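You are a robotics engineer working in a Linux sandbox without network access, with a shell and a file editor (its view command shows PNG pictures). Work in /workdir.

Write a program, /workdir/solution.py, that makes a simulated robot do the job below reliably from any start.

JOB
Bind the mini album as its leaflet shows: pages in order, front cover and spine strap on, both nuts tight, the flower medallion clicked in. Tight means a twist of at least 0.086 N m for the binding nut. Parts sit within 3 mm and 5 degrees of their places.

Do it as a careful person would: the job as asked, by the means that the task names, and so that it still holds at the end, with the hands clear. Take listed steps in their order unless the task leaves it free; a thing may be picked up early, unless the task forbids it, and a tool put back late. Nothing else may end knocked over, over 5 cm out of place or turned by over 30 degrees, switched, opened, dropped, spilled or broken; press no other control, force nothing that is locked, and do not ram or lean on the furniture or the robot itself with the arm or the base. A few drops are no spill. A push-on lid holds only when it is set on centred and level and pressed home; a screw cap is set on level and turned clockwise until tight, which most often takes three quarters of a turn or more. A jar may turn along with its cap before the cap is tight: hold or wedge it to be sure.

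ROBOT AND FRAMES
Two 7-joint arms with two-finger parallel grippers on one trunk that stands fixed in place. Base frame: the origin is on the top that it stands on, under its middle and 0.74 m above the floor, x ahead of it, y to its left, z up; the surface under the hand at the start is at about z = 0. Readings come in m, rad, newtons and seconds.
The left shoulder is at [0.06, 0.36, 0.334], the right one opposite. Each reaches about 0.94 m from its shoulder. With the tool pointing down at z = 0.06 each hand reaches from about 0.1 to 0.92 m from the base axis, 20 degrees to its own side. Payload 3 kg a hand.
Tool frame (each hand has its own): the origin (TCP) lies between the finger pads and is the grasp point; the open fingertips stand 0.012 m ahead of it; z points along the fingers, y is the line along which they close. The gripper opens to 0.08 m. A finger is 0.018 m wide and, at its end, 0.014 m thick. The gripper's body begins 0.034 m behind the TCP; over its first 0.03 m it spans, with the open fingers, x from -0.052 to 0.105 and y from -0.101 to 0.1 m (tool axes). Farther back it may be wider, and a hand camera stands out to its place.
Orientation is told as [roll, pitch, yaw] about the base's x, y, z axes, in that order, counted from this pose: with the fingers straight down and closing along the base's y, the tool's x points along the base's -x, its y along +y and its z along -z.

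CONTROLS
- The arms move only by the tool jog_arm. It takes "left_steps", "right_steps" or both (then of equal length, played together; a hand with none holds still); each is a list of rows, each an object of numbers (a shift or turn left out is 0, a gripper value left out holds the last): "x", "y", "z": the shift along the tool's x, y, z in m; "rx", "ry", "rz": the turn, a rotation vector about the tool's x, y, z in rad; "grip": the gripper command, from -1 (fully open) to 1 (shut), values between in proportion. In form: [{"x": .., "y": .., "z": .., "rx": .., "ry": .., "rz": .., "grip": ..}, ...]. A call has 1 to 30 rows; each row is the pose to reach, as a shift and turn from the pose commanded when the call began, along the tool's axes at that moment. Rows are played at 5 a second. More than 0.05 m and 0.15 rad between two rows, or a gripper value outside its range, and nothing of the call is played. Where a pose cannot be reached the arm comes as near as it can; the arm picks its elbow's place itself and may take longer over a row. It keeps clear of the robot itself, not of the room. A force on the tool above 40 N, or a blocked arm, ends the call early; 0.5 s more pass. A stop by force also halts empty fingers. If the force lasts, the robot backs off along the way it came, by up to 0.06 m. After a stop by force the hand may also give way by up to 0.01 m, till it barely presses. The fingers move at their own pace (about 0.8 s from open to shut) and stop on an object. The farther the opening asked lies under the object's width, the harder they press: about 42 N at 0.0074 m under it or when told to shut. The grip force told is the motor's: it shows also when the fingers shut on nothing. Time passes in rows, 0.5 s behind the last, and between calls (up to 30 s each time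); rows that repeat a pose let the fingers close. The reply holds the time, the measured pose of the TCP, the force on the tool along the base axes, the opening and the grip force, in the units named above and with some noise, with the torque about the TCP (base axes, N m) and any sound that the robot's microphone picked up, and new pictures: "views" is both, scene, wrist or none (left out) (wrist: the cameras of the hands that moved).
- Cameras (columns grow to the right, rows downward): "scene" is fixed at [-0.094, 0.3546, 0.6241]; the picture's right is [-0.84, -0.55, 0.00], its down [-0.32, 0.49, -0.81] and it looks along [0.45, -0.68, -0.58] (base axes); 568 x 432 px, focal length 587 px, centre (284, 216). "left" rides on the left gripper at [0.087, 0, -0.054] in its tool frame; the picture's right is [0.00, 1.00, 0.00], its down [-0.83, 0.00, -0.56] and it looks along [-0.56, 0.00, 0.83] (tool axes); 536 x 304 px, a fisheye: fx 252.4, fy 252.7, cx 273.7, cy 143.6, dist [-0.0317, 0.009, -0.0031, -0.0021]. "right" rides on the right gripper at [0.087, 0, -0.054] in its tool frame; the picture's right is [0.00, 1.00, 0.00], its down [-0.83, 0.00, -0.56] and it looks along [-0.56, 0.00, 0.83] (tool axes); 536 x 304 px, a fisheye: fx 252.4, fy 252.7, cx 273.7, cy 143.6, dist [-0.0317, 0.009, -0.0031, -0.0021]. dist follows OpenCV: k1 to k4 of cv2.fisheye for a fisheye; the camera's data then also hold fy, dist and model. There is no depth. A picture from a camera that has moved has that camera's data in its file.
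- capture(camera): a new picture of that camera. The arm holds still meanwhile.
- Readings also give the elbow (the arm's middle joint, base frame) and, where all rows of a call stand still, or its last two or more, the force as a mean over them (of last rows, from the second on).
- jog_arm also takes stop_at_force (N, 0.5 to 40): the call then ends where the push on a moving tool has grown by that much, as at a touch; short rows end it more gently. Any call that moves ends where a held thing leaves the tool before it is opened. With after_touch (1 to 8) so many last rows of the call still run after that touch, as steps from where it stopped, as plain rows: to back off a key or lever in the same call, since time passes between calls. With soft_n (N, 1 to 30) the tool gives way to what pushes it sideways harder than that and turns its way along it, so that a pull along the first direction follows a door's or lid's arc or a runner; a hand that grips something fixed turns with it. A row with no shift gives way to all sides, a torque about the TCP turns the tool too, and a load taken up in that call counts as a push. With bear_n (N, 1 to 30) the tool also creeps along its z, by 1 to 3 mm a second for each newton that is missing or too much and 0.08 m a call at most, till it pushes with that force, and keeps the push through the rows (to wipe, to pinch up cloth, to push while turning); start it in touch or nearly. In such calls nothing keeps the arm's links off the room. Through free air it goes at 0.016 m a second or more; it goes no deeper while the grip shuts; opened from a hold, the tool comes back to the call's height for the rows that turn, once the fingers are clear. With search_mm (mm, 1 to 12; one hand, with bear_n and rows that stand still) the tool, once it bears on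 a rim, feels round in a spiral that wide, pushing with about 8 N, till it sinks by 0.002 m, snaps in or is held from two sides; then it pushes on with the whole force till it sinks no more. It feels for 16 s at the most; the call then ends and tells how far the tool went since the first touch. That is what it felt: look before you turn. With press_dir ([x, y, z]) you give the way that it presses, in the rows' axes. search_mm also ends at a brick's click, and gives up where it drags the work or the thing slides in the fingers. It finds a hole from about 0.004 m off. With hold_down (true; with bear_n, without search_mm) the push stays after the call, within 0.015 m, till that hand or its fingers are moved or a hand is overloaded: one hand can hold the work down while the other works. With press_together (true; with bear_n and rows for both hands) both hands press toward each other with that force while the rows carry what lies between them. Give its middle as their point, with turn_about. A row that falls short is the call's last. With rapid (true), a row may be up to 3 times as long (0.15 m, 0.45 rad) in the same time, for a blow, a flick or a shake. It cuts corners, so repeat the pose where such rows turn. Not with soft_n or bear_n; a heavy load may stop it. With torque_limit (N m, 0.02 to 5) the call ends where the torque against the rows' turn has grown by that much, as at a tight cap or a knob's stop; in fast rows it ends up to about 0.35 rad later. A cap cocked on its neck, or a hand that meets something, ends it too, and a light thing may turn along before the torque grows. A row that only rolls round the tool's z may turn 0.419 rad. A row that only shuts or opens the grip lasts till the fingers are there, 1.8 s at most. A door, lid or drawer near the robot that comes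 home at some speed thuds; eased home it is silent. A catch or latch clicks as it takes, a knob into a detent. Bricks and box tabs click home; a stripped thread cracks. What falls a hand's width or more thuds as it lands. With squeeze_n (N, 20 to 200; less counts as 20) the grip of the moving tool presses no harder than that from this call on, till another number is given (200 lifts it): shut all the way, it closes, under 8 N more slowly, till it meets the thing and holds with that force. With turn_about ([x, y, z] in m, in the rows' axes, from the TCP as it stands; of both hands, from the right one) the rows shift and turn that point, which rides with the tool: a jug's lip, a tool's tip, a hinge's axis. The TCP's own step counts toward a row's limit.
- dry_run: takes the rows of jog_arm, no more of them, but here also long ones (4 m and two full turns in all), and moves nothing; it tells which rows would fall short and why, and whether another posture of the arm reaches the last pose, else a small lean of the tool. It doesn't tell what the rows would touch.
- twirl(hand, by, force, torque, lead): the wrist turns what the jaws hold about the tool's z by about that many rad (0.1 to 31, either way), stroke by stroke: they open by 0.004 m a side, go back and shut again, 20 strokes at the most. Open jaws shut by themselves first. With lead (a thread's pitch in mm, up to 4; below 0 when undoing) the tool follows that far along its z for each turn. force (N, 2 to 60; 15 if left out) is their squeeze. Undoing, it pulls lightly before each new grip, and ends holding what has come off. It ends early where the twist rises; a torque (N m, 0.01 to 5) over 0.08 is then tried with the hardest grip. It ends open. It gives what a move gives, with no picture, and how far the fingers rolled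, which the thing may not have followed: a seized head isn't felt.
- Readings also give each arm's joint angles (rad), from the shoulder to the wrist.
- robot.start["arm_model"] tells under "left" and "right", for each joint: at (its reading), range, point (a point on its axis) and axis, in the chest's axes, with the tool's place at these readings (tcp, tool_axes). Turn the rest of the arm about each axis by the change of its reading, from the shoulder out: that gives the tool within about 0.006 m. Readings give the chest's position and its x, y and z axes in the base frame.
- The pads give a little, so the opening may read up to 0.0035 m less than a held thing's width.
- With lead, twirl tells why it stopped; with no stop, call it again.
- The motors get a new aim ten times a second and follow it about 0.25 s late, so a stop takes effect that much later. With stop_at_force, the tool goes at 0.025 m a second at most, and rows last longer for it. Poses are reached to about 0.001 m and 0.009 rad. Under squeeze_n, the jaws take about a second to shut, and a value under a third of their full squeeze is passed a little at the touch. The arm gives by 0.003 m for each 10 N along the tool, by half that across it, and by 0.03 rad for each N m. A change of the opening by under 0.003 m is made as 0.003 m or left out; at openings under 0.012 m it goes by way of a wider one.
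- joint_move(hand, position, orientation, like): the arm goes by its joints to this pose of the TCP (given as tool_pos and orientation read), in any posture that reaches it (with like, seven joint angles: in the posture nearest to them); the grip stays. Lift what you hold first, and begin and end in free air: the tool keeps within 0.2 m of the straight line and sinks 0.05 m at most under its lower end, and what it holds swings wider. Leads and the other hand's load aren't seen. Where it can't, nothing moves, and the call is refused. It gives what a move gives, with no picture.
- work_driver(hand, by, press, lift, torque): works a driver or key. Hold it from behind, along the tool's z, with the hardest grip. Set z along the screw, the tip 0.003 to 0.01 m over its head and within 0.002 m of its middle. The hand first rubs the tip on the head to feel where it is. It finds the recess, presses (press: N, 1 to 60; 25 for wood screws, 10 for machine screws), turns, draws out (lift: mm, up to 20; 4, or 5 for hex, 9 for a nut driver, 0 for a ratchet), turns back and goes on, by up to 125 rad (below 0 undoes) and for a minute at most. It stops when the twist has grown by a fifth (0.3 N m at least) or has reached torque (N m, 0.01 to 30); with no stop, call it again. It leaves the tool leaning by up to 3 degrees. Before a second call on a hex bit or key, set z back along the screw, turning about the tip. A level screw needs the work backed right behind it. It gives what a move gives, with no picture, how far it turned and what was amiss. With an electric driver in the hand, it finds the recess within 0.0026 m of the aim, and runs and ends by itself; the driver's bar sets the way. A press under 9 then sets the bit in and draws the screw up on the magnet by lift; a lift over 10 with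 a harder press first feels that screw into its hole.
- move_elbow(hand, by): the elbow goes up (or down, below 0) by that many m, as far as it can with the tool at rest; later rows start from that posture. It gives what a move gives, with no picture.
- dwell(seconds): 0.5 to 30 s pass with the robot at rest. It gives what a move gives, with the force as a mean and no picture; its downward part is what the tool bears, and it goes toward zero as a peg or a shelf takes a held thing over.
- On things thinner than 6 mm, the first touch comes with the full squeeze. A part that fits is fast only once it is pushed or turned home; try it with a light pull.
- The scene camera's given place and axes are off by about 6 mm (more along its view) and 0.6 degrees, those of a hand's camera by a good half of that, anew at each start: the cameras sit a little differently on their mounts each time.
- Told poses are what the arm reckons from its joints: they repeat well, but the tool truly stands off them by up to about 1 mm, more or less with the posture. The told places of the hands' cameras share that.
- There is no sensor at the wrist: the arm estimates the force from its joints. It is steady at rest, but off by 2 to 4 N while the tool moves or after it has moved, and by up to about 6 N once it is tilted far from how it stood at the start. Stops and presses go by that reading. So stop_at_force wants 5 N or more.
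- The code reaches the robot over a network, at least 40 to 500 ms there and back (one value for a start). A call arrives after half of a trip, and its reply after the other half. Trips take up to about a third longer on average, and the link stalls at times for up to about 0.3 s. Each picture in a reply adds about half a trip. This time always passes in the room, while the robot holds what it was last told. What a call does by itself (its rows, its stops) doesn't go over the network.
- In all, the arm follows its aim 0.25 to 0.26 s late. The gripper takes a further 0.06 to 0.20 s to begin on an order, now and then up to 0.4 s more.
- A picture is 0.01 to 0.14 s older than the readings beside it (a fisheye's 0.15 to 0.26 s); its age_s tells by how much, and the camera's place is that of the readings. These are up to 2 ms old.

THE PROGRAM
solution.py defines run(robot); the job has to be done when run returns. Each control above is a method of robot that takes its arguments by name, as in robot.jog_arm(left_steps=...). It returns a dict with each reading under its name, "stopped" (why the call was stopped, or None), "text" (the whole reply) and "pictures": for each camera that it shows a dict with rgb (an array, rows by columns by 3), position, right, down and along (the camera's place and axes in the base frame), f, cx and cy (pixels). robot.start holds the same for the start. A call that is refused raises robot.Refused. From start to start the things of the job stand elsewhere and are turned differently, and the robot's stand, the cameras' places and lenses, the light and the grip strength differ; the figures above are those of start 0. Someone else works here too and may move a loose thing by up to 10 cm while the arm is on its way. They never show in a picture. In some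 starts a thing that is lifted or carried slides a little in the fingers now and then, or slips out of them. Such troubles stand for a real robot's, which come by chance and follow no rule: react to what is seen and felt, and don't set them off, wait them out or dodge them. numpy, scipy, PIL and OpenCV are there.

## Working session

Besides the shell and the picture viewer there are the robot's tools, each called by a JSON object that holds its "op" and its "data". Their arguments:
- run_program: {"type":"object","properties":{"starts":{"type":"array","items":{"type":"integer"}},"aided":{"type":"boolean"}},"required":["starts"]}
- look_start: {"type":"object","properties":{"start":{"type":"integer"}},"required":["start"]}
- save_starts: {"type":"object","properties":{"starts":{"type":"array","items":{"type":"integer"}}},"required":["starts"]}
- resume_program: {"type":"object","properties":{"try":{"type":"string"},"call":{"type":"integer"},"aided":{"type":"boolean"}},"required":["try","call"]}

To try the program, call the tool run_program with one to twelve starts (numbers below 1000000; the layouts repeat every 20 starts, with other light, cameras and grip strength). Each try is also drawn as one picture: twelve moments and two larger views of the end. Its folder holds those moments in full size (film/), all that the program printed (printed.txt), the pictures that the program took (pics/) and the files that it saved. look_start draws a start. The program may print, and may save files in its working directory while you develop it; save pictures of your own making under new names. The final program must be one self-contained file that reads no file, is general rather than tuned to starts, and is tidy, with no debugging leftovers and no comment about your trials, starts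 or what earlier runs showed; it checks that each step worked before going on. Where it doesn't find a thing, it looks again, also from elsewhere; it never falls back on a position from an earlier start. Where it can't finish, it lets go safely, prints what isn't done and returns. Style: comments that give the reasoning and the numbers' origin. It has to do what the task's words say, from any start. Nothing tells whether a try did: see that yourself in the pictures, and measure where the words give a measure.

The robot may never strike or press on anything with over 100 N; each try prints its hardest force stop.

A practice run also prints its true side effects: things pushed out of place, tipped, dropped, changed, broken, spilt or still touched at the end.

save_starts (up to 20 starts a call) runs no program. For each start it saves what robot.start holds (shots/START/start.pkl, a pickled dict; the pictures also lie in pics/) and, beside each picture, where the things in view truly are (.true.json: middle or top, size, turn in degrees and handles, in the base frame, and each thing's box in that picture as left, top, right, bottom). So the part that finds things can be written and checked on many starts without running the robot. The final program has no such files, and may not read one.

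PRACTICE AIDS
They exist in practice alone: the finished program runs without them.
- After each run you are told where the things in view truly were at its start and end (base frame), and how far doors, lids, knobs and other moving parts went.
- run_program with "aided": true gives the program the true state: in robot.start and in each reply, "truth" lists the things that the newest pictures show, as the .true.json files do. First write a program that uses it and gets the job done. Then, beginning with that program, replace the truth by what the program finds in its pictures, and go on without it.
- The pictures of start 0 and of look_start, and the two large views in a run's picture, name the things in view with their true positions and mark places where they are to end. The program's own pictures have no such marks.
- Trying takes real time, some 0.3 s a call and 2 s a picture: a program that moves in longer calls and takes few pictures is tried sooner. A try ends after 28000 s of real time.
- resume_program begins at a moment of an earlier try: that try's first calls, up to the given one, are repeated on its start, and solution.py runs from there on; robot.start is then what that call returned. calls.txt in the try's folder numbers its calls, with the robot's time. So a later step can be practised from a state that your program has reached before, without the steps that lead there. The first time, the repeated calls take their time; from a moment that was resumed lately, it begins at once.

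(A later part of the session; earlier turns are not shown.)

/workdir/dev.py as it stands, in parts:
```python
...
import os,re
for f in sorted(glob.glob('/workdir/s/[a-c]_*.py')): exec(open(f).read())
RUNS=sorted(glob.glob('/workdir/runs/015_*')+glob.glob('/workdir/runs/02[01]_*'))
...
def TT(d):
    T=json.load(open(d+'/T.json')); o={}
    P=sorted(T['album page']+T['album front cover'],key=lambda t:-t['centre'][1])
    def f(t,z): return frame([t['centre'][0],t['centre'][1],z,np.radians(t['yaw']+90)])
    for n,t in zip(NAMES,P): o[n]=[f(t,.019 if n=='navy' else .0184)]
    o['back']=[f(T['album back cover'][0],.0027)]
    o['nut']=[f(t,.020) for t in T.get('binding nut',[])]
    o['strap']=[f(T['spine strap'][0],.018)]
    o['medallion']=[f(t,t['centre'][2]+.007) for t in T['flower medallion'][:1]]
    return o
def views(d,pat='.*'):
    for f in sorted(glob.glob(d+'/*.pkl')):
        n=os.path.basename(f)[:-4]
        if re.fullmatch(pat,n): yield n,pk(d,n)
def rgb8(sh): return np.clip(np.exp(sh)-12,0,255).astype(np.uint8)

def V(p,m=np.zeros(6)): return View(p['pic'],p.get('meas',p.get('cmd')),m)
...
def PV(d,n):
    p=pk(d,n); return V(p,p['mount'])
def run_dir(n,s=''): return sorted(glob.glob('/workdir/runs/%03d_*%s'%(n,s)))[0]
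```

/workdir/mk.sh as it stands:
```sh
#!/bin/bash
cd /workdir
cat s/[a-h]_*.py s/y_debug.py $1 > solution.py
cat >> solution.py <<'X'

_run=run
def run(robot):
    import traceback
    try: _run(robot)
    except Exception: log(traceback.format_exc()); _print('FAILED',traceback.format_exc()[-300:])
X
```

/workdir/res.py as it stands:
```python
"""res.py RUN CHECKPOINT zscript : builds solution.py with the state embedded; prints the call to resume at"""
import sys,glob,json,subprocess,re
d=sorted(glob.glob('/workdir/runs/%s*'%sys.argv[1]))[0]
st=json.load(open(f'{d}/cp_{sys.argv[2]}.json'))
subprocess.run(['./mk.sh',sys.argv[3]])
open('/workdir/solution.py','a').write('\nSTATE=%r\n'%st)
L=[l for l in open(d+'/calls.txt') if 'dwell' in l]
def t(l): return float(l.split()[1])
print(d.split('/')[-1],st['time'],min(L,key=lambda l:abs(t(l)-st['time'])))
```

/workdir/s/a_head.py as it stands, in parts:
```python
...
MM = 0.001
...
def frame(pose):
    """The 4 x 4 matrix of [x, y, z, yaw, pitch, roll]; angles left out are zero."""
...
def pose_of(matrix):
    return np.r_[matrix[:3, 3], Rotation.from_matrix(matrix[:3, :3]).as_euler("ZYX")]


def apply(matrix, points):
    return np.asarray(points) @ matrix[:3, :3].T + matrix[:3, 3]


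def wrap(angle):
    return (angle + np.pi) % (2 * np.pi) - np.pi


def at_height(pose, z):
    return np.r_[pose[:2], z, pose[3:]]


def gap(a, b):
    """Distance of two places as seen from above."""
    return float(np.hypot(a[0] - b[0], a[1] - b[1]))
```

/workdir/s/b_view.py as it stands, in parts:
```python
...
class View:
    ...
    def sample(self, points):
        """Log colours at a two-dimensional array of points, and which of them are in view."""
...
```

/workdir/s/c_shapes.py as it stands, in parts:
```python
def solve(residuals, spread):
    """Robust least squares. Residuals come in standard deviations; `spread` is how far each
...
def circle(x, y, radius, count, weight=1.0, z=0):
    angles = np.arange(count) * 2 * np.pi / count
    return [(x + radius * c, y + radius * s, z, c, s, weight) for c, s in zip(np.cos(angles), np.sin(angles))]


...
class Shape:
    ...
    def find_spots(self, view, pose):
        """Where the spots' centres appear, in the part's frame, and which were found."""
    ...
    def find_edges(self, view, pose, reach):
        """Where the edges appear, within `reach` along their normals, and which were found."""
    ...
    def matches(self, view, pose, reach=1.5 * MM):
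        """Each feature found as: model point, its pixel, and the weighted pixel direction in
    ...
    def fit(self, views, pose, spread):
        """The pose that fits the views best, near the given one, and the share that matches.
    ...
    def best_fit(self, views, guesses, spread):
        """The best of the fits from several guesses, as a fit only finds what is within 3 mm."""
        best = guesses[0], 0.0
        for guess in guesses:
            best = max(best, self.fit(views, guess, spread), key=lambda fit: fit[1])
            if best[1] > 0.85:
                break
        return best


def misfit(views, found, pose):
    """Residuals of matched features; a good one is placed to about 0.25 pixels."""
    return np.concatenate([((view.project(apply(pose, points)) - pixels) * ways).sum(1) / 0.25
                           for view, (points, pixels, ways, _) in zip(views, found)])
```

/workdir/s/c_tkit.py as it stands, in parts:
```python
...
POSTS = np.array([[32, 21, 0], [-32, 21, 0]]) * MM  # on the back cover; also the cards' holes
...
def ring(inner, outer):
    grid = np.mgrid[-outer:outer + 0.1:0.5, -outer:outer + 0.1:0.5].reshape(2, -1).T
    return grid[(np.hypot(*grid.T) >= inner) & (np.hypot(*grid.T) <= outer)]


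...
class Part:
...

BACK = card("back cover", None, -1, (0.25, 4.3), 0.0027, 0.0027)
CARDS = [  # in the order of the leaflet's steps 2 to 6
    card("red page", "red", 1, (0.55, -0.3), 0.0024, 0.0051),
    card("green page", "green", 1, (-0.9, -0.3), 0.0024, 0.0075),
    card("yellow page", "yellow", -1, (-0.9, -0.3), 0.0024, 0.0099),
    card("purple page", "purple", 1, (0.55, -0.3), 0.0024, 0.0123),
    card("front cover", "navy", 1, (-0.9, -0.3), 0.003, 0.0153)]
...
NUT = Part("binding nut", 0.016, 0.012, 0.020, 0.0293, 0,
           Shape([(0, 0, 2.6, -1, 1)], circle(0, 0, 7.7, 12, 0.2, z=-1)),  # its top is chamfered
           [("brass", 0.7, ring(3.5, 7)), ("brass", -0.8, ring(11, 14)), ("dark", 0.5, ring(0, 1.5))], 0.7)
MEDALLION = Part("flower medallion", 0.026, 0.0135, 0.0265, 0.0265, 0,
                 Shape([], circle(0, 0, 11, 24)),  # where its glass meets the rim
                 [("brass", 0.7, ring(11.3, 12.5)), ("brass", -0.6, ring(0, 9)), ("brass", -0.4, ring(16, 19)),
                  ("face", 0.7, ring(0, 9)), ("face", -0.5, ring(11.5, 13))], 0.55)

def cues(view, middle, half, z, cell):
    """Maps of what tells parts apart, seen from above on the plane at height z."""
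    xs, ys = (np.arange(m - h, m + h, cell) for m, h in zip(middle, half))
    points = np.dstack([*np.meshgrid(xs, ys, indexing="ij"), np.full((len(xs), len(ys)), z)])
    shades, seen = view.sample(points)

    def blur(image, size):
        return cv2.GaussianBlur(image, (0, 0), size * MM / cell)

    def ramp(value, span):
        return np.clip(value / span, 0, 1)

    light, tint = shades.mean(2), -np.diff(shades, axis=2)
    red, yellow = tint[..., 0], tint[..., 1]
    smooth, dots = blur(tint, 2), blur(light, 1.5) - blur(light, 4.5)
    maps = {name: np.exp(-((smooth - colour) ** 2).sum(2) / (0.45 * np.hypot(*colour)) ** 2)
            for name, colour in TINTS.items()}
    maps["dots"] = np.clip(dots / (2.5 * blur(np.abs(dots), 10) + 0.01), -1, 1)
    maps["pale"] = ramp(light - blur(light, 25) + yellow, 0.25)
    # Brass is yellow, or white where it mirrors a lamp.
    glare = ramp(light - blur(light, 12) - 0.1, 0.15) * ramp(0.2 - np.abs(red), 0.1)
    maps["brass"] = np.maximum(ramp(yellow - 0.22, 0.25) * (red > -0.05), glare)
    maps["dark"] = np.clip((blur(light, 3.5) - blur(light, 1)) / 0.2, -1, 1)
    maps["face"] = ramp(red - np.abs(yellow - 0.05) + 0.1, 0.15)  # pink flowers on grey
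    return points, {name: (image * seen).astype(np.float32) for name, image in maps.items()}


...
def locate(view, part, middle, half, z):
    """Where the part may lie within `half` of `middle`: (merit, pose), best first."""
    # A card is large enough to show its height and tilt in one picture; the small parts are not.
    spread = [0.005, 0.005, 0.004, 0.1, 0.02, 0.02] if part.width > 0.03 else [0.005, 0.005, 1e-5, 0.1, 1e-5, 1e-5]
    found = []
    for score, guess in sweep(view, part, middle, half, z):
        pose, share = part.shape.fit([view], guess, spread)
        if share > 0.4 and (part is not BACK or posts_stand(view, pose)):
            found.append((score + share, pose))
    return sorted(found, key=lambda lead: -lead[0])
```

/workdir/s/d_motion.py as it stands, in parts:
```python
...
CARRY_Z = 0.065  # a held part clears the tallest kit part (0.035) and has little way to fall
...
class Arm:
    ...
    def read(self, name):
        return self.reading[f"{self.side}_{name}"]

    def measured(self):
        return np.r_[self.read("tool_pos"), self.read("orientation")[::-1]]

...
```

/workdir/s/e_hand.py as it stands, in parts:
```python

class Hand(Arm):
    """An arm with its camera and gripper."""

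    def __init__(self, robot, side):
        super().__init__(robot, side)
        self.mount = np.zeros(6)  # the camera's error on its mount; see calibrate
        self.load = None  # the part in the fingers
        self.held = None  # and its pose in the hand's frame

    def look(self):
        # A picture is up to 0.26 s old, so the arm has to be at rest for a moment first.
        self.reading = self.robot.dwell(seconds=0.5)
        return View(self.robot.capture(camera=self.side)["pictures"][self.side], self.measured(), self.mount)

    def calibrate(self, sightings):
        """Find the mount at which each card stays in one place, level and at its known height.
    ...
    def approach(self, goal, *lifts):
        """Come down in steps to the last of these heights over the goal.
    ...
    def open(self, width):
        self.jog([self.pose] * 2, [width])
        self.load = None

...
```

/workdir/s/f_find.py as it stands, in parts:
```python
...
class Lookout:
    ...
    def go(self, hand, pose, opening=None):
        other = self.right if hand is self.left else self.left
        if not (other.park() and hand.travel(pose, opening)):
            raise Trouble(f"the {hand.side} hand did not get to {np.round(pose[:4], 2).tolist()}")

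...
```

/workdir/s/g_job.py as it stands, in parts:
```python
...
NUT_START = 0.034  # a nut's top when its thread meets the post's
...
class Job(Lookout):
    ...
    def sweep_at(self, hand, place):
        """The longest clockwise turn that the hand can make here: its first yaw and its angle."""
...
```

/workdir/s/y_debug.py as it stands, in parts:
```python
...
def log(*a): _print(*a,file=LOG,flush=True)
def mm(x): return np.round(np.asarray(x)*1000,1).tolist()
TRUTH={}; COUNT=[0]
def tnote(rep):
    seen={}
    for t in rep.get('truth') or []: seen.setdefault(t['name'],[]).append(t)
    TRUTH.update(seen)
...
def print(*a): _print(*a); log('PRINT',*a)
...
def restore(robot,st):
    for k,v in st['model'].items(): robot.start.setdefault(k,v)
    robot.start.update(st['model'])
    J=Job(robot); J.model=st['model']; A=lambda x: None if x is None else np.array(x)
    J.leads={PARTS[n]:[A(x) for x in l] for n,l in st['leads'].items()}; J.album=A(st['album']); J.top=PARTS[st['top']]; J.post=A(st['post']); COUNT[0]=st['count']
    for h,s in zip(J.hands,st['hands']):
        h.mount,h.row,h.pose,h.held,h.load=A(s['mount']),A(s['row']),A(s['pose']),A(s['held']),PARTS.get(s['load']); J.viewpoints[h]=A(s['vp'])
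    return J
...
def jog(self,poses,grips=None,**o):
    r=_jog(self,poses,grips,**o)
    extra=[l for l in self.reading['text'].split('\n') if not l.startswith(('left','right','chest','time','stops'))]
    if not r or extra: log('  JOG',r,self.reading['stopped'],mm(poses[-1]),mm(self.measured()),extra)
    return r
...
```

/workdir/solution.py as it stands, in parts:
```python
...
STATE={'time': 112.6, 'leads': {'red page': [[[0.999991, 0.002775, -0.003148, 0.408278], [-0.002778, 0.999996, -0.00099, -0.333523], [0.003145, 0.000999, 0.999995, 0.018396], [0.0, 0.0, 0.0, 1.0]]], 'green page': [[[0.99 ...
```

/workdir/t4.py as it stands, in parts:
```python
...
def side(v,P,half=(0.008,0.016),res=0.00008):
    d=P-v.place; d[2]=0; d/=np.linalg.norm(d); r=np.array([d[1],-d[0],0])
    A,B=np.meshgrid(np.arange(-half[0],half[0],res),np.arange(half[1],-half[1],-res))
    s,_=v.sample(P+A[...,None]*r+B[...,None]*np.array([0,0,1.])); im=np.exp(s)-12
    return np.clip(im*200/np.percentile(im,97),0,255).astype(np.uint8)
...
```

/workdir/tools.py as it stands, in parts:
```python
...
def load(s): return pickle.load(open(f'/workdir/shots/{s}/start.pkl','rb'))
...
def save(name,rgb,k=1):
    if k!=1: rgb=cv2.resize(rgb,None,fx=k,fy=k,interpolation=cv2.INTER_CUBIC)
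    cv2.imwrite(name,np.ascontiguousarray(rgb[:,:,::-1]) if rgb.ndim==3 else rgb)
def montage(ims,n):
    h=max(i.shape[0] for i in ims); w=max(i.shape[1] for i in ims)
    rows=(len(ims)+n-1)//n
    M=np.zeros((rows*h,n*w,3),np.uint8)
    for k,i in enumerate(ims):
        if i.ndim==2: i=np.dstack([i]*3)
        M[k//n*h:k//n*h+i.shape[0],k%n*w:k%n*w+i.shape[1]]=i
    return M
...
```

```bash
cd /workdir && cat > t15.py <<'E'
from dev import *
A=[];B=[];ims=[]
for d in sorted(glob.glob('runs/021_*'))[:7]:
    T=TT(d)
    for n,p in views(d,'b.'):
        v=V(p); pose,share=BACK.shape.fit([v],T['back'][0],[.01,.01,.005,.1,.03,.03])
        pose,share=BACK.shape.best_fit([v],[T['back'][0]@frame([x,y,0]) for x in (0,-.004,.004) for y in (0,-.003,.003)],[.01,.01,.005,.1,.03,.03])
        if share<.8: continue
        cam=apply(np.linalg.inv(pose),v.place)
        for k,post in enumerate(POSTS):
            w=post-cam; w[2]=0; w/=np.linalg.norm(w); side=np.cross([0,0,1],w)
            u=np.arange(-60,61)*1e-4; z=np.arange(260,-20,-1)*1e-4
            pts=post+side*u[None,:,None]+np.array([0,0,1])*z[:,None,None]
            sh,seen=v.sample(apply(pose,pts))
            if not seen.all(): continue
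            prof=np.exp(sh[100:200]).mean(0); b=prof[:,2]
            g=np.gradient(b); l=25+np.argmin(g[25:55]); r=65+np.argmax(g[65:95])
            if abs(r-l-40)<7: A.append([*side[:2],k]); B.append((u[l]+u[r])/2*1000)
            if len(ims)<24: ims.append(rgb8(sh))
A=np.array(A);B=np.array(B)
for k in (0,1):
    m=A[:,2]==k; x=np.linalg.lstsq(A[m,:2],B[m],rcond=None)[0]; print(k,m.sum(),x,np.std(A[m,:2]@x-B[m]))
save('v/a.png',montage(ims,12))
# holes of held cards
d=run_dir(28); ims=[]
for part in CARDS:
    acc=[]
    for n,p in views(d,'v0.*'):
        if p['load']!=part.name: continue
        v=V(p,p['mount']); pose,share=part.shape.best_fit([v],[v.hand@p['held']@frame([0,0,z,0,t]) for z in (0,-.003) for t in (0,-.2)],[.005,.002,.004,.05,.1,.02])
        if share<.9: continue
        u=np.arange(-50,51)*1e-4
        row=[]
        for post in POSTS:
            pts=post+np.dstack([*np.meshgrid(-u,-u,indexing='ij'),np.zeros((101,101))]); row.append(rgb8(v.sample(apply(pose,pts))[0]))
        acc.append(np.vstack(row))
    for a in acc[:2]:
        a=cv2.resize(np.clip(a*1.6,0,255).astype(np.uint8),None,fx=1.4,fy=1.4)
        for cy in (70,212): cv2.circle(a,(70,cy),39,(255,0,0),1)
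        ims.append(a)
save('v/a.png',np.vstack([cv2.imread('v/a.png')[:,:1410,::-1],montage(ims,10)]))
E
python t15.py
```

```text
0 6 [-0.36  0.45] 0.08202281684236193
1 12 [0.32 0.28] 0.33213433047401913
```

View /workdir/v/a.png

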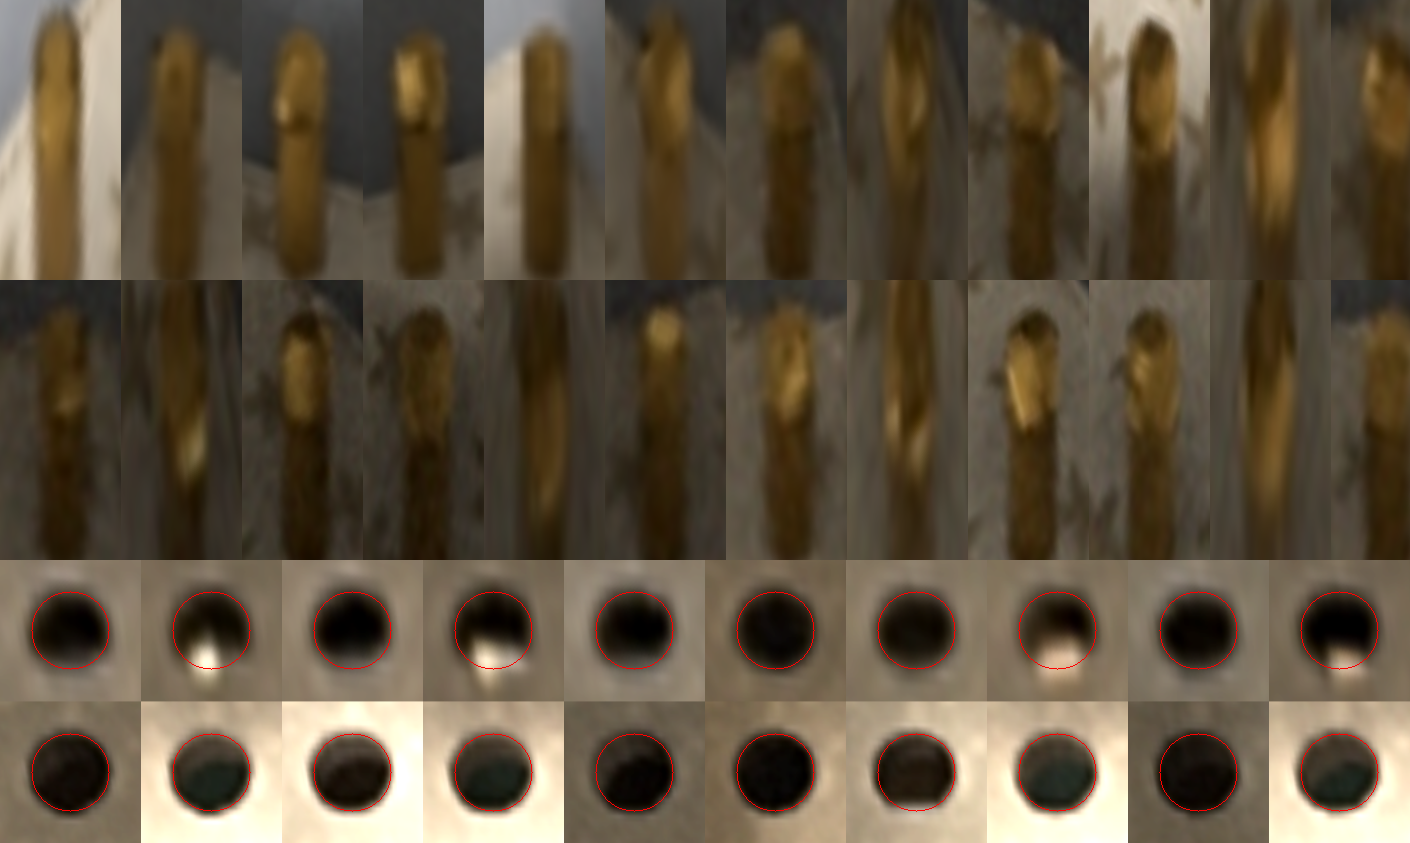

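```bash
cd /workdir && cat > t16.py <<'E'
from dev import *
def study(part,samples):
    R=[];Z=[];ims=[]
    for v,pose in samples:
        c,f=part.shape.find_spots(v,pose); r=(c[:,:2]-part.shape.spots[:,:2])*1000; r[~f]=np.nan; R.append(r)
        e,f=part.shape.find_edges(v,pose,.0015); o=((e-part.shape.edges[:,:3])[:,:2]*part.shape.edges[:,3:5]).sum(1)*1000; o[~f]=np.nan
        cam=apply(np.linalg.inv(pose),v.place)
        # keep only edges facing away from the camera: there the top edge is the silhouette
        E=part.shape.edges; sgn=np.sign((E[:,:2]*E[:,3:5]).sum(1)); away=((E[:,:2]-cam[:2])*E[:,3:5]).sum(1)*sgn>0.005
        o[~away]=np.nan; Z.append(o)
    Z=np.array(Z); m=lambda a:(np.round(np.nanmedian(Z[:,a]),2),int(np.isfinite(Z[:,a]).sum()))
    print(part.name,len(samples),'y+',m(slice(0,5)),'y-',m(slice(5,10)),'x+',m(slice(10,13)),'x-',m(slice(13,16)))
S={p:[] for p in [BACK]+CARDS}
for d in sorted(glob.glob('runs/021_*')):
    T=TT(d)
    for n,p in views(d,'[bp].'):
        v=V(p)
        for part,key in zip([BACK]+CARDS,['back','red','green','yellow','purple','navy']):
            if gap(T[key][0][:2,3],v.hand[:2,3])>.1: continue
            pose,share=part.shape.best_fit([v],[T[key][0]@frame([x,y,0]) for x in (0,-.004,.004) for y in (0,-.003,.003)],[.01,.01,.005,.1,.03,.03])
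            if share>.8: S[part].append((v,pose))
for part in S: study(part,S[part])
for d in (run_dir(28),run_dir(29),run_dir(30)):
    for n,p in views(d,'v01[2-9]'):
        v=V(p,p['mount']); pose,share=BACK.shape.fit([v],frame([.259,-.169,.0027,.026]),[.01,.01,.005,.1,.03,.03])
        if share>.8: print(n,pose_of(pose)*1000)
E
python t16.py 2>&1 | grep -v -i warn
```

```text
  Z=np.array(Z); m=lambda a:(np.round(np.nanmedian(Z[:,a]),2),int(np.isfinite(Z[:,a]).sum()))
back cover 24 y+ (np.float64(0.16), 50) y- (np.float64(-0.39), 105) x+ (np.float64(0.11), 54) x- (np.float64(-0.61), 48)
red page 8 y+ (np.float64(-0.08), 40) y- (np.float64(-0.15), 40) x+ (np.float64(-0.26), 23) x- (np.float64(nan), 0)
green page 12 y+ (np.float64(0.08), 60) y- (np.float64(-0.26), 40) x+ (np.float64(-0.29), 32) x- (np.float64(nan), 0)
yellow page 5 y+ (np.float64(-0.32), 19) y- (np.float64(-0.44), 5) x+ (np.float64(-0.02), 12) x- (np.float64(nan), 0)
purple page 13 y+ (np.float64(-0.08), 45) y- (np.float64(-0.38), 60) x+ (np.float64(-0.19), 36) x- (np.float64(nan), 0)
front cover 12 y+ (np.float64(-0.12), 35) y- (np.float64(-0.52), 60) x+ (np.float64(-0.35), 34) x- (np.float64(nan), 0)
v014 [ 258.96 -168.96    2.58   26.4    -1.88   -4.4 ]
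v017 [ 259.12 -169.24    2.72   26.84   -2.25   -2.16]
v014 [ 258.91 -168.44    2.66   24.73    1.21   -0.34]
v016 [ 259.15 -168.85    2.74   27.52   -2.08   -3.02]
v018 [ 258.99 -168.89    2.76   27.12   -1.21   -3.96]
v014 [ 259.09 -168.69    2.71   25.06   -0.54   -3.82]
v016 [ 258.03 -168.55    2.81   29.64    1.49   -2.  ]
```

```bash
cd /workdir && sed -i 's/BACK = card("back cover", None, -1, (0.25, 4.3)/BACK = card("back cover", None, -1, (0.4, 4.0)/' s/c_tkit.py && cat > t17.py <<'E'
from dev import *
S=[]
for d in sorted(glob.glob('runs/021_*')):
    T=TT(d)
    for n,p in views(d,'m0|s1' if '36' not in d else 'm.|s[0-5]'): S.append((d[-2:]+n,V(p),T['medallion'][0][:3,3]))
d=run_dir(28)
for n in ('v079','v083'): S.append((n,PV(d,n),np.array([.292,-.064,.0265])))
ims=[]
for n,v,c in S:
    pts,m=cues(v,c[:2],(.022,.022),c[2],.001); sh,seen=v.sample(pts)
    if seen.mean()<.9: continue
    g=lambda a:np.dstack([(np.clip(a,0,1)*255).astype(np.uint8)]*3)
    tint=-np.diff(sh,axis=2)
    im=cv2.resize(np.hstack([np.clip(rgb8(sh)*1.5,0,255).astype(np.uint8),g(m['brass']),g(m['face']),g(tint[...,1]+.2)]),None,fx=2.2,fy=2.2,interpolation=cv2.INTER_NEAREST)
    cv2.putText(im,n,(2,12),0,0.45,(255,0,0),1); ims.append(im)
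save('v/a.png',montage(ims,4))
E
python t17.py
```

```text
(no output)
```

View /workdir/v/a.png

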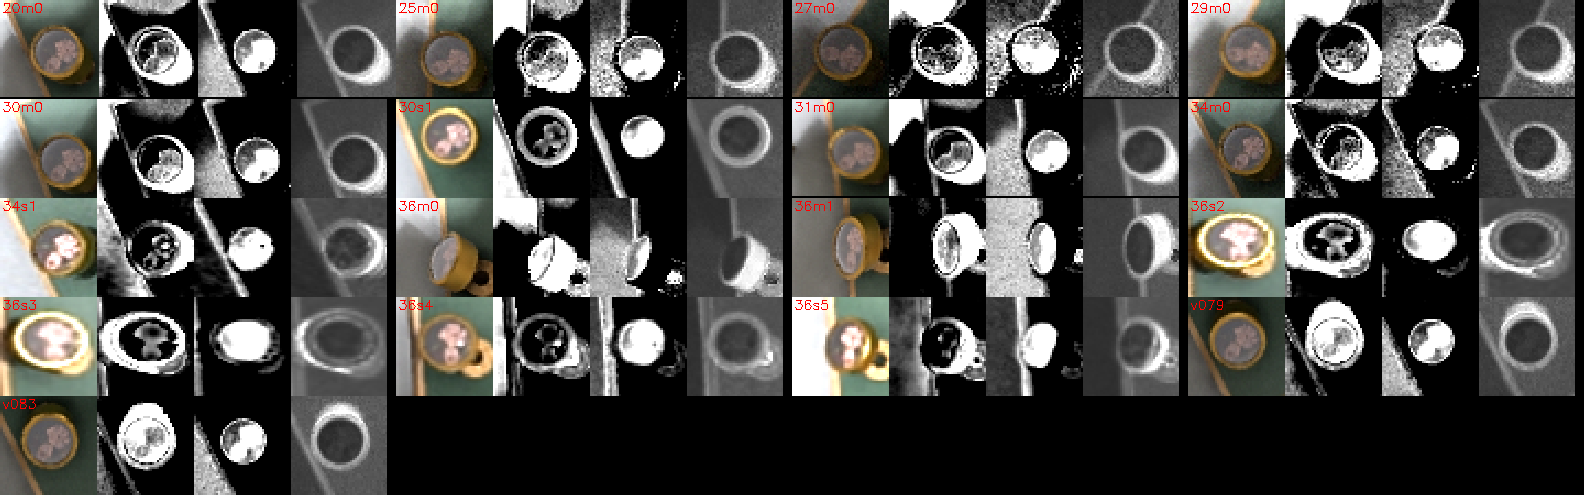

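```bash
cd /workdir && cat >> s/y_debug.py <<'E'
def scene(robot,*names):
    tnote(robot.capture(camera='scene')); return [(t['centre'],t['yaw']) for n in names for t in TRUTH.get(n,[])]
E
cat > s/z_3.py <<'E'

def run(robot):
    J=restore(robot,STATE); tnote(robot.start); hand=J.left
    place = apply(J.album, J.post) + [0, 0, 0.0388]
    yaw, angle = J.sweep_at(hand, place); log(mm(place),yaw,angle)
    start = np.r_[place, yaw, 0, 0]
    J.go(hand, at_height(start, CARRY_Z), 0.024)
    for z in (.0388,):
        v=hand.look(); p,sh=NUT.shape.fit([v],frame([*place[:2],NUT_START]),[.003,.003,1e-5,1e-5,1e-5,1e-5]); log('nut',mm(pose_of(p)),sh)
    start[:2]=p[:2,3]
    start = hand.approach(start, 0.015, 0.006, 0)
    log(scene(robot,'album back cover','binding nut'))
    for press,step,sq in [(.0012,.41,20)]*2+[(.003,.41,30)]*2+[(0,.41,20)]+[(.0012,.25,20)]*2+[(.003,.25,30)]:
        turns = np.linspace(0, angle, int(np.ceil(angle / step)) + 1)
        hand.jog([start]*2,[0],squeeze_n=sq); a=scene(robot,'album back cover'); m0=hand.measured()
        hand.jog([start - [0, 0, press, turn, 0, 0] for turn in np.r_[0,turns,angle,angle]]); F=hand.read('contact_force'); M=hand.read('moment'); b=scene(robot,'album back cover'); m1=hand.measured()
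        hand.jog([start - [0, 0, 0, turn, 0, 0] for turn in np.r_[angle,np.linspace(angle,0,9),0]],[None,.024])
        log('S',press,step,sq,a,b,scene(robot,'album back cover'),mm(m0[:3]),mm(m1[:3]),F,M)
E
python res.py 028 nut1 s/z_3.py
```

```text
028_start30 591.2 454 591.2 s dwell
```

{"op": "resume_program", "data": {"try": "028_start30", "call": 454, "aided": true}}

```text
start 30: the program ran to its end; ended at 612 s after 2 calls; force stops 0; side effects: none; picture: runs/031_start30/film.png
truly, at the start (base frame, m): album back cover middle [0.259, -0.169, 0.012], turned -88.0 degrees; album page middle [0.409, -0.333, 0.017], turned -90.0 degrees; album page middle [0.409, 0.019, 0.017], turned -90.0 degrees; album page middle [0.409, -0.245, 0.017], turned -90.0 degrees; album page middle [0.409, -0.069, 0.017], turned -90.0 degrees; album front cover middle [0.409, -0.157, 0.018], turned -90.0 degrees; spine strap middle [0.263, -0.023, 0.021], turned -69.0 degrees; binding nut middle [0.214, -0.291, 0.014], turned 121.0 degrees; binding nut middle [0.24, -0.334, 0.014], turned 121.0 degrees; flower medallion middle [0.281, -0.07, 0.02], turned -69.0 degrees; brush glue middle [0.445, 0.12, 0.068], turned -90.0 degrees; navy card back middle [0.452, 0.19, 0.019], turned -90.0 degrees; album leaflet middle [0.609, -0.24, 0.133], turned -87.0 degrees; charm leaflet middle [0.634, 0.36, 0.133], turned -90.0 degrees; inked core middle [0.38, 0.12, 0.02], turned -90.0 degrees; nut board middle [0.227, -0.313, 0.004], turned -59.0 degrees
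truly, at the end (base frame, m): album back cover middle [0.265, -0.177, 0.012], turned -77.0 degrees; album page middle [0.265, -0.177, 0.004], turned -77.0 degrees; album page middle [0.265, -0.177, 0.007], turned -77.0 degrees; album page middle [0.409, -0.249, 0.017], turned -90.0 degrees; album page middle [0.399, -0.074, 0.017], turned -85.0 degrees; album front cover middle [0.403, -0.16, 0.018], turned -97.0 degrees; spine strap middle [0.263, -0.023, 0.021], turned -69.0 degrees; binding nut middle [0.209, -0.29, 0.014], turned 122.0 degrees; binding nut middle [0.24, -0.334, 0.014], turned 121.0 degrees; flower medallion middle [0.281, -0.07, 0.02], turned -69.0 degrees; trim board middle [0.272, -0.048, 0.008], turned -69.0 degrees; glass cabochon middle [0.3, 0.12, 0.018], turned -90.0 degrees; page board middle [0.409, -0.163, 0.008], turned -90.0 degrees; nut board middle [0.227, -0.313, 0.004], turned -59.0 degrees; inked core middle [0.38, 0.12, 0.02], turned -90.0 degrees; brass bezel middle [0.309, 0.19, 0.012], turned -90.0 degrees
FAILED   J.go(hand, at_height(start, CARRY_Z), 0.024)
    ~~~~^^^^^^^^^^^^^^^^^^^^^^^^^^^^^^^^^^^^^^^^
  File "solution.py", line 711, in go
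    raise Trouble(f"the {hand.side} hand did not get to {np.round(pose[:4], 2).tolist()}")
<run_path>.Trouble: the left hand did not get to [0.24, -0.12, 0.06, 0.41]
```

```bash
cd /workdir && cat runs/031_start30/log.txt | cut -c1-260
```

```text
[236.8, -121.6, 38.8] 0.41 3.28
  JOG False None [236.8, -121.6, 65.0, 410.0, 0.0, 0.0] [183.3, -58.3, 64.7, 459.0, 4.0, -38.0] []
Traceback (most recent call last):
  File "solution.py", line 1089, in run
    try: _run(robot)
         ~~~~^^^^^^^
  File "solution.py", line 1073, in run
    J.go(hand, at_height(start, CARRY_Z), 0.024)
    ~~~~^^^^^^^^^^^^^^^^^^^^^^^^^^^^^^^^^^^^^^^^
  File "solution.py", line 711, in go
    raise Trouble(f"the {hand.side} hand did not get to {np.round(pose[:4], 2).tolist()}")
<run_path>.Trouble: the left hand did not get to [0.24, -0.12, 0.06, 0.41]
```

```bash
cd /workdir && python - <<'E'
s=open('s/c_shapes.py').read()
s=s.replace('''            best = max(best, self.fit(views, guess, spread), key=lambda fit: fit[1])
            if best[1] > 0.85:
                break
        return best
''','''            pose, share = self.fit(views, guess, spread)
            if share > best[1] + 0.1:  # the likelier guesses come first
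                best = pose, share
            if best[1] > 0.85:
                break
        return best

    def triangulate(self, sightings, spread):
        """The one pose that explains several sightings (view, pose), and its share."""
        views, found = zip(*((view, self.matches(view, pose)) for view, pose in sightings))
        pose = sightings[0][1]
        return self.fit(views, pose @ frame(solve(lambda x: misfit(views, found, pose @ frame(x)), spread)), spread)


class GlassFace(Shape):
    """A disc of glass in a brass rim: on each ray from its middle, the edge is where the picture
    first turns yellow. That holds even when the disc leans."""

    def find_edges(self, view, pose, reach):
        normals = np.c_[self.edges[:, 3:5], np.zeros(len(self.edges))]
        steps = np.linspace(-9, 7, 49) * MM
        shades, seen = view.sample(apply(pose, self.edges[:, None, :3] + normals[:, None] * steps[:, None]))
        yellow = cv2.GaussianBlur(shades[..., 1] - shades[..., 2], (0, 1), 1.0)
        yellow -= np.median(yellow[:, :8])
        peak = np.minimum(yellow.max(1), 0.5)
        yellow -= 0.5 * peak[:, None]
        rows, first = np.arange(len(yellow)), (yellow > 0).argmax(1)
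        before, after = yellow[rows, first - 1], yellow[rows, first]
        shift = steps[first] - (steps[1] - steps[0]) * after / (after - before + 1e-9)
        return self.edges[:, :3] + normals * shift[:, None], seen.all(1) & (peak > 0.2) & (first > 0)
''')
open('s/c_shapes.py','w').write(s)
s=open('s/c_tkit.py').read()
a=s.index('MEDALLION = Part'); b=s.index('def cues')
s=s[:a]+'''MEDALLION = Part("flower medallion", 0.026, 0.0135, 0.0265, 0.0265, 0, GlassFace([], circle(0, 0, 11, 32)),
                 [("gilt", 0.8, ring(11, 14)), ("gilt", -0.8, ring(0, 7)), ("gilt", -0.2, ring(17, 20)),
                  ("face", 0.6, ring(0, 7)), ("face", -0.4, ring(11.5, 14))], 0.55)


'''+s[b:]
s=s.replace('''    maps["dark"] =''','''    maps["gilt"] = ramp(yellow - 0.1, 0.4)
    maps["dark"] =''')
s=s.replace('''    # A card is large enough to show its height and tilt in one picture; the small parts are not.
    spread = [0.005, 0.005, 0.004, 0.1, 0.02, 0.02] if part.width > 0.03 else [0.005, 0.005, 1e-5, 0.1, 1e-5, 1e-5]
''','''    # Only a card is large enough to show its height in one picture, and the medallion its tilt.
    rise, tilt = (0.004, 0.05) if part.width > 0.03 else (1e-5, 0.3 if part is MEDALLION else 1e-5)
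    spread = [0.005, 0.005, rise, 0.1 if part.period else 1e-5, tilt, tilt]
''')
open('s/c_tkit.py','w').write(s)
E
cat > t18.py <<'E'
from dev import *
for d in RUNS:
    T=TT(d)
    if not T['medallion']: continue
    c=T['medallion'][0][:3,3]; o=[];f=[]
    for n,p in views(d,'s.|m.'):
        try: v=V(p)
        except Exception as e: continue
        L=locate(v,MEDALLION,(.3,v.place[1]),(.24,.3),.0265)
        for m,ps in L:
            if gap(ps[:2,3],c)<.015: o.append('%s %.2f(%d)'%(n,m,np.degrees(np.arccos(ps[2,2]))))
            else: f.append('%.2f@%.2f,%.2f'%(m,*ps[:2,3]))
    print(d[-11:],' '.join(o),'| false',' '.join(sorted(f)[::-1][:4]))
d=run_dir(28)
for n in ('v079','v083'): print([(m,pose_of(ps)*1000) for m,ps in locate(PV(d,n),MEDALLION,(.29,-.064),(.1,.1),.0265)])
E
python t18.py
```

```text
015_start12 m0 1.53(7) m1 1.72(6) s1 1.70(12) | false 1.82@0.28,0.21 1.06@0.35,-0.21
015_start14 m0 2.12(2) m1 2.11(1) s0 1.57(10) s1 2.14(6) s2 2.04(9) | false 1.85@0.38,-0.03 1.81@0.38,-0.02 1.19@0.33,0.25 1.01@0.33,0.17
015_start15 m0 1.89(21) m1 1.68(30) s0 1.97(29) s1 1.87(36) s2 1.41(6) | false 1.13@0.39,-0.29 1.12@0.39,-0.30 1.08@0.43,-0.29 1.08@0.43,-0.05
015_start19 m0 2.00(3) m1 2.15(3) s1 1.43(9) | false 1.78@0.28,0.22
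020_start33 m0 1.76(6) m1 1.93(5) s4 1.69(13) | false 1.76@0.33,0.22 1.65@0.33,0.22 1.32@0.34,-0.19 1.31@0.34,-0.19
021_start20 m0 1.80(6) m1 1.64(6) s3 1.68(17) s5 1.76(12) | false 1.92@0.38,0.07 1.91@0.38,0.07 1.70@0.38,0.07 1.48@0.33,0.33
021_start25 m0 2.02(3) m1 2.08(3) s4 1.66(14) s5 1.79(8) | false 1.65@0.28,0.22 1.58@0.28,0.22 1.34@0.27,0.22 1.21@0.36,-0.26
021_start27 m0 2.08(2) m1 2.11(1) s3 1.29(19) s4 1.86(17) s5 1.65(20) | false 1.77@0.33,0.22 1.73@0.33,0.22 1.44@0.33,0.22 1.05@0.39,-0.26
021_start28 s4 1.75(17) | false 1.80@0.33,0.21 1.72@0.33,0.21 1.57@0.33,0.21 1.04@0.41,-0.27
021_start29 m0 1.96(3) m1 2.10(1) s4 1.67(15) | false 1.75@0.33,0.22 1.72@0.33,0.22 1.17@0.34,-0.24 1.15@0.41,-0.24
021_start30 m0 1.94(4) m1 1.96(4) s1 1.75(17) s2 1.71(7) s3 1.63(11) s4 2.01(19) s5 1.76(11) | false 1.91@0.37,0.12 1.80@0.37,0.12 1.62@0.37,0.12 1.48@0.37,0.12
021_start31 m0 1.64(8) m1 1.65(7) s3 1.23(50) s4 1.66(15) s5 1.33(32) | false 1.79@0.33,0.21 1.70@0.33,0.21 1.38@0.33,0.21 1.09@0.39,-0.21
021_start34 m0 1.61(7) m1 1.58(7) s1 1.75(10) s2 1.88(22) s3 1.74(22) s4 1.61(20) s5 1.52(9) | false 1.87@0.37,-0.03 1.80@0.38,-0.03 1.77@0.37,-0.04 1.75@0.37,-0.03
021_start36 m0 1.15(25) m1 1.36(30) s2 1.55(12) s3 1.56(20) s4 1.85(9) s5 1.45(33) | false 1.80@0.37,0.17 1.54@0.37,0.17 1.35@0.44,-0.28 1.35@0.40,-0.28
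[(np.float64(2.055198073387146), array([289.53, -63.99,  26.5 ,  -0.  ,  88.73, -19.45]))]
[(np.float64(2.067049503326416), array([289.97, -64.04,  26.5 ,  -0.  ,  88.97,  -5.38]))]
```

```bash
cd /workdir && cat > t19.py <<'E'
from dev import *
exec(open('s/e_hand.py').read().replace('class Hand(Arm)','class Hand'))
M={}
for d in RUNS:
    T=TT(d); S={}
    for n,p in views(d,'[sbp].'):
        if 'meas' not in p and 'cmd' not in p: continue
        v=V(p)
        for part,key in zip([BACK]+CARDS,['back','red','green','yellow','purple','navy']):
            pose,share=part.shape.best_fit([v],[T[key][0]@frame([x,y,0]) for x,y in ((0,0),(.004,0),(-.004,0),(0,.004),(0,-.004))],[.005,.005,.004,.1,.02,.02])
            if share>.8 and gap(pose[:2,3],T[key][0][:2,3])<.009: S.setdefault(part,[]).append((v,pose))
    h=Hand.__new__(Hand); h.calibrate(S); M[os.path.basename(d)]=h.mount; print(d[-11:],h.mount*1000)
pickle.dump(M,open('mounts.pkl','wb'))
E
python t19.py; cat > t20.py <<'E'
from dev import *
M=pickle.load(open('mounts.pkl','rb'))
for d in RUNS:
    T=TT(d); m=M[os.path.basename(d)]
    if not T['medallion']: continue
    c=T['medallion'][0][:3,3]; S=[]
    for n,p in views(d,'m.'):
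        v=V(p,m); L=locate(v,MEDALLION,c[:2],(.03,.03),.0265)
        if L: S.append((v,L[0][1]))
    if len(S)<2: continue
    pose,sh=MEDALLION.shape.triangulate(S,[.01,.01,.01,1e-5,.3,.3])
    r=[]
    for v,_ in S:
        e,f=MEDALLION.shape.find_edges(v,pose,0); cam=apply(np.linalg.inv(pose),v.place); a=wrap(np.arctan2(e[:,1],e[:,0])-np.arctan2(cam[1],cam[0])); rad=np.hypot(e[:,0],e[:,1])*1000
        r.append([np.median(rad[f&k]) for k in (abs(a)<.6,abs(abs(a)-1.57)<.6,abs(a)>2.5)])
    print(d[-11:],(pose[:3,3]-[*c[:2],0])*1000,'tilt',pose[:2,2],round(sh,2),'near/side/far',np.array(r).ravel())
E
python t20.py
```

```text
Traceback (most recent call last):
  File "/workdir/t19.py", line 2, in <module>
    exec(open('s/e_hand.py').read().replace('class Hand(Arm)','class Hand'))
    ~~~~^^^^^^^^^^^^^^^^^^^^^^^^^^^^^^^^^^^^^^^^^^^^^^^^^^^^^^^^^^^^^^^^^^^^
  File "<string>", line 3, in <module>
  File "<string>", line 50, in Hand
NameError: name 'CARRY_Z' is not defined
Traceback (most recent call last):
  File "/workdir/t20.py", line 2, in <module>
    M=pickle.load(open('mounts.pkl','rb'))
                  ~~~~^^^^^^^^^^^^^^^^^^^
FileNotFoundError: [Errno 2] No such file or directory: 'mounts.pkl'
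```

```bash
cd /workdir && sed -i "s#s/\[a-c\]_\*.py#s/[a-g]_*.py#" dev.py && sed -i '2d' t19.py && python t19.py; python t20.py
```

```text
015_start12 [ 2.93  2.11  3.9   8.18 -0.7  -1.29]
015_start14 [ 2.15 -1.38 -4.89 -6.9  -3.4  -4.31]
015_start15 [ 4.55  3.45 -2.41  7.18  2.5   6.75]
015_start19 [ 1.49  0.74 -1.91 -2.82  1.32 -0.64]
020_start33 [-1.21  0.37  0.77 -5.01 -3.86 -2.73]
021_start20 [-3.32 -0.39  2.22 -4.4   9.68  0.82]
021_start25 [ 0.1  -3.18 -0.88 -1.    0.4   3.2 ]
021_start27 [-0.3  -0.53 -4.08 -4.27  3.53  1.54]
021_start28 [-1.45  1.37  0.46 -2.7   3.77  3.41]
021_start29 [ 2.37  2.83 -2.    0.62 -3.19 -0.8 ]
021_start30 [ 4.53 -1.22  0.24 -2.11  3.51 -0.22]
021_start31 [-3.42  2.86  3.87 -3.67 -5.24 -0.78]
021_start34 [-3.51 -1.26  2.54 -6.6   7.86 -4.57]
021_start36 [ 0.9  -3.29 -2.   -4.53 -0.57  6.03]
015_start12 [-0.96  0.44 24.2 ] tilt [-0.   -0.07] 0.94 near/side/far [10.84 10.79 11.28 11.03 10.65 10.98]
015_start14 [-0.05  0.26 23.93] tilt [-0.01 -0.05] 0.91 near/side/far [10.89 10.82 11.09 10.96 10.75 11.02]
015_start15 [ 1.69  0.04 20.34] tilt [0.41 0.26] 1.0 near/side/far [10.95 10.95 11.02 11.03 10.63 11.12]
015_start19 [-0.39 -0.2  22.47] tilt [ 0.   -0.02] 1.0 near/side/far [11.02 10.91 10.88 10.8  10.89 11.14]
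020_start33 [-0.18 -0.22 23.6 ] tilt [-0.   -0.04] 1.0 near/side/far [10.9  10.75 10.93 10.92 10.79 11.14]
021_start20 [-0.44 -0.01 23.75] tilt [-0.   -0.04] 1.0 near/side/far [11.01 10.77 10.95 10.88 10.8  11.14]
021_start25 [-0.42  0.31 23.56] tilt [ 0.   -0.03] 1.0 near/side/far [10.91 10.84 11.09 11.12 10.83 10.97]
021_start27 [ 0.17 -0.51 23.05] tilt [-0.01 -0.03] 0.84 near/side/far [11.21 10.77 10.65 10.55 10.86 11.5 ]
021_start29 [-0.53  0.02 23.62] tilt [-0.01 -0.03] 0.94 near/side/far [11.01 10.81 10.76 10.91 10.89 11.23]
021_start30 [-0.41 -0.41 23.28] tilt [ 0.   -0.03] 1.0 near/side/far [10.88 10.83 11.27 11.16 10.82 10.84]
021_start31 [ 0.3   0.38 23.38] tilt [-0.01 -0.04] 0.97 near/side/far [10.92 10.75 10.92 10.92 10.87 11.06]
021_start34 [-2.22 -0.62 24.08] tilt [ 0.02 -0.08] 0.47 near/side/far [11.75 10.45 10.44 10.77 10.56 11.8 ]
021_start36 [-0.12 -2.04 19.92] tilt [-0.15 -0.45] 0.72 near/side/far [11.28 10.64   nan 10.8  10.85 11.13]
numpy/_core/fromnumeric.py:3860: RuntimeWarning: Mean of empty slice.
  return _methods._mean(a, axis=axis, dtype=dtype,
numpy/_core/_methods.py:144: RuntimeWarning: invalid value encountered in scalar divide
  ret = ret.dtype.type(ret / rcount)
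```

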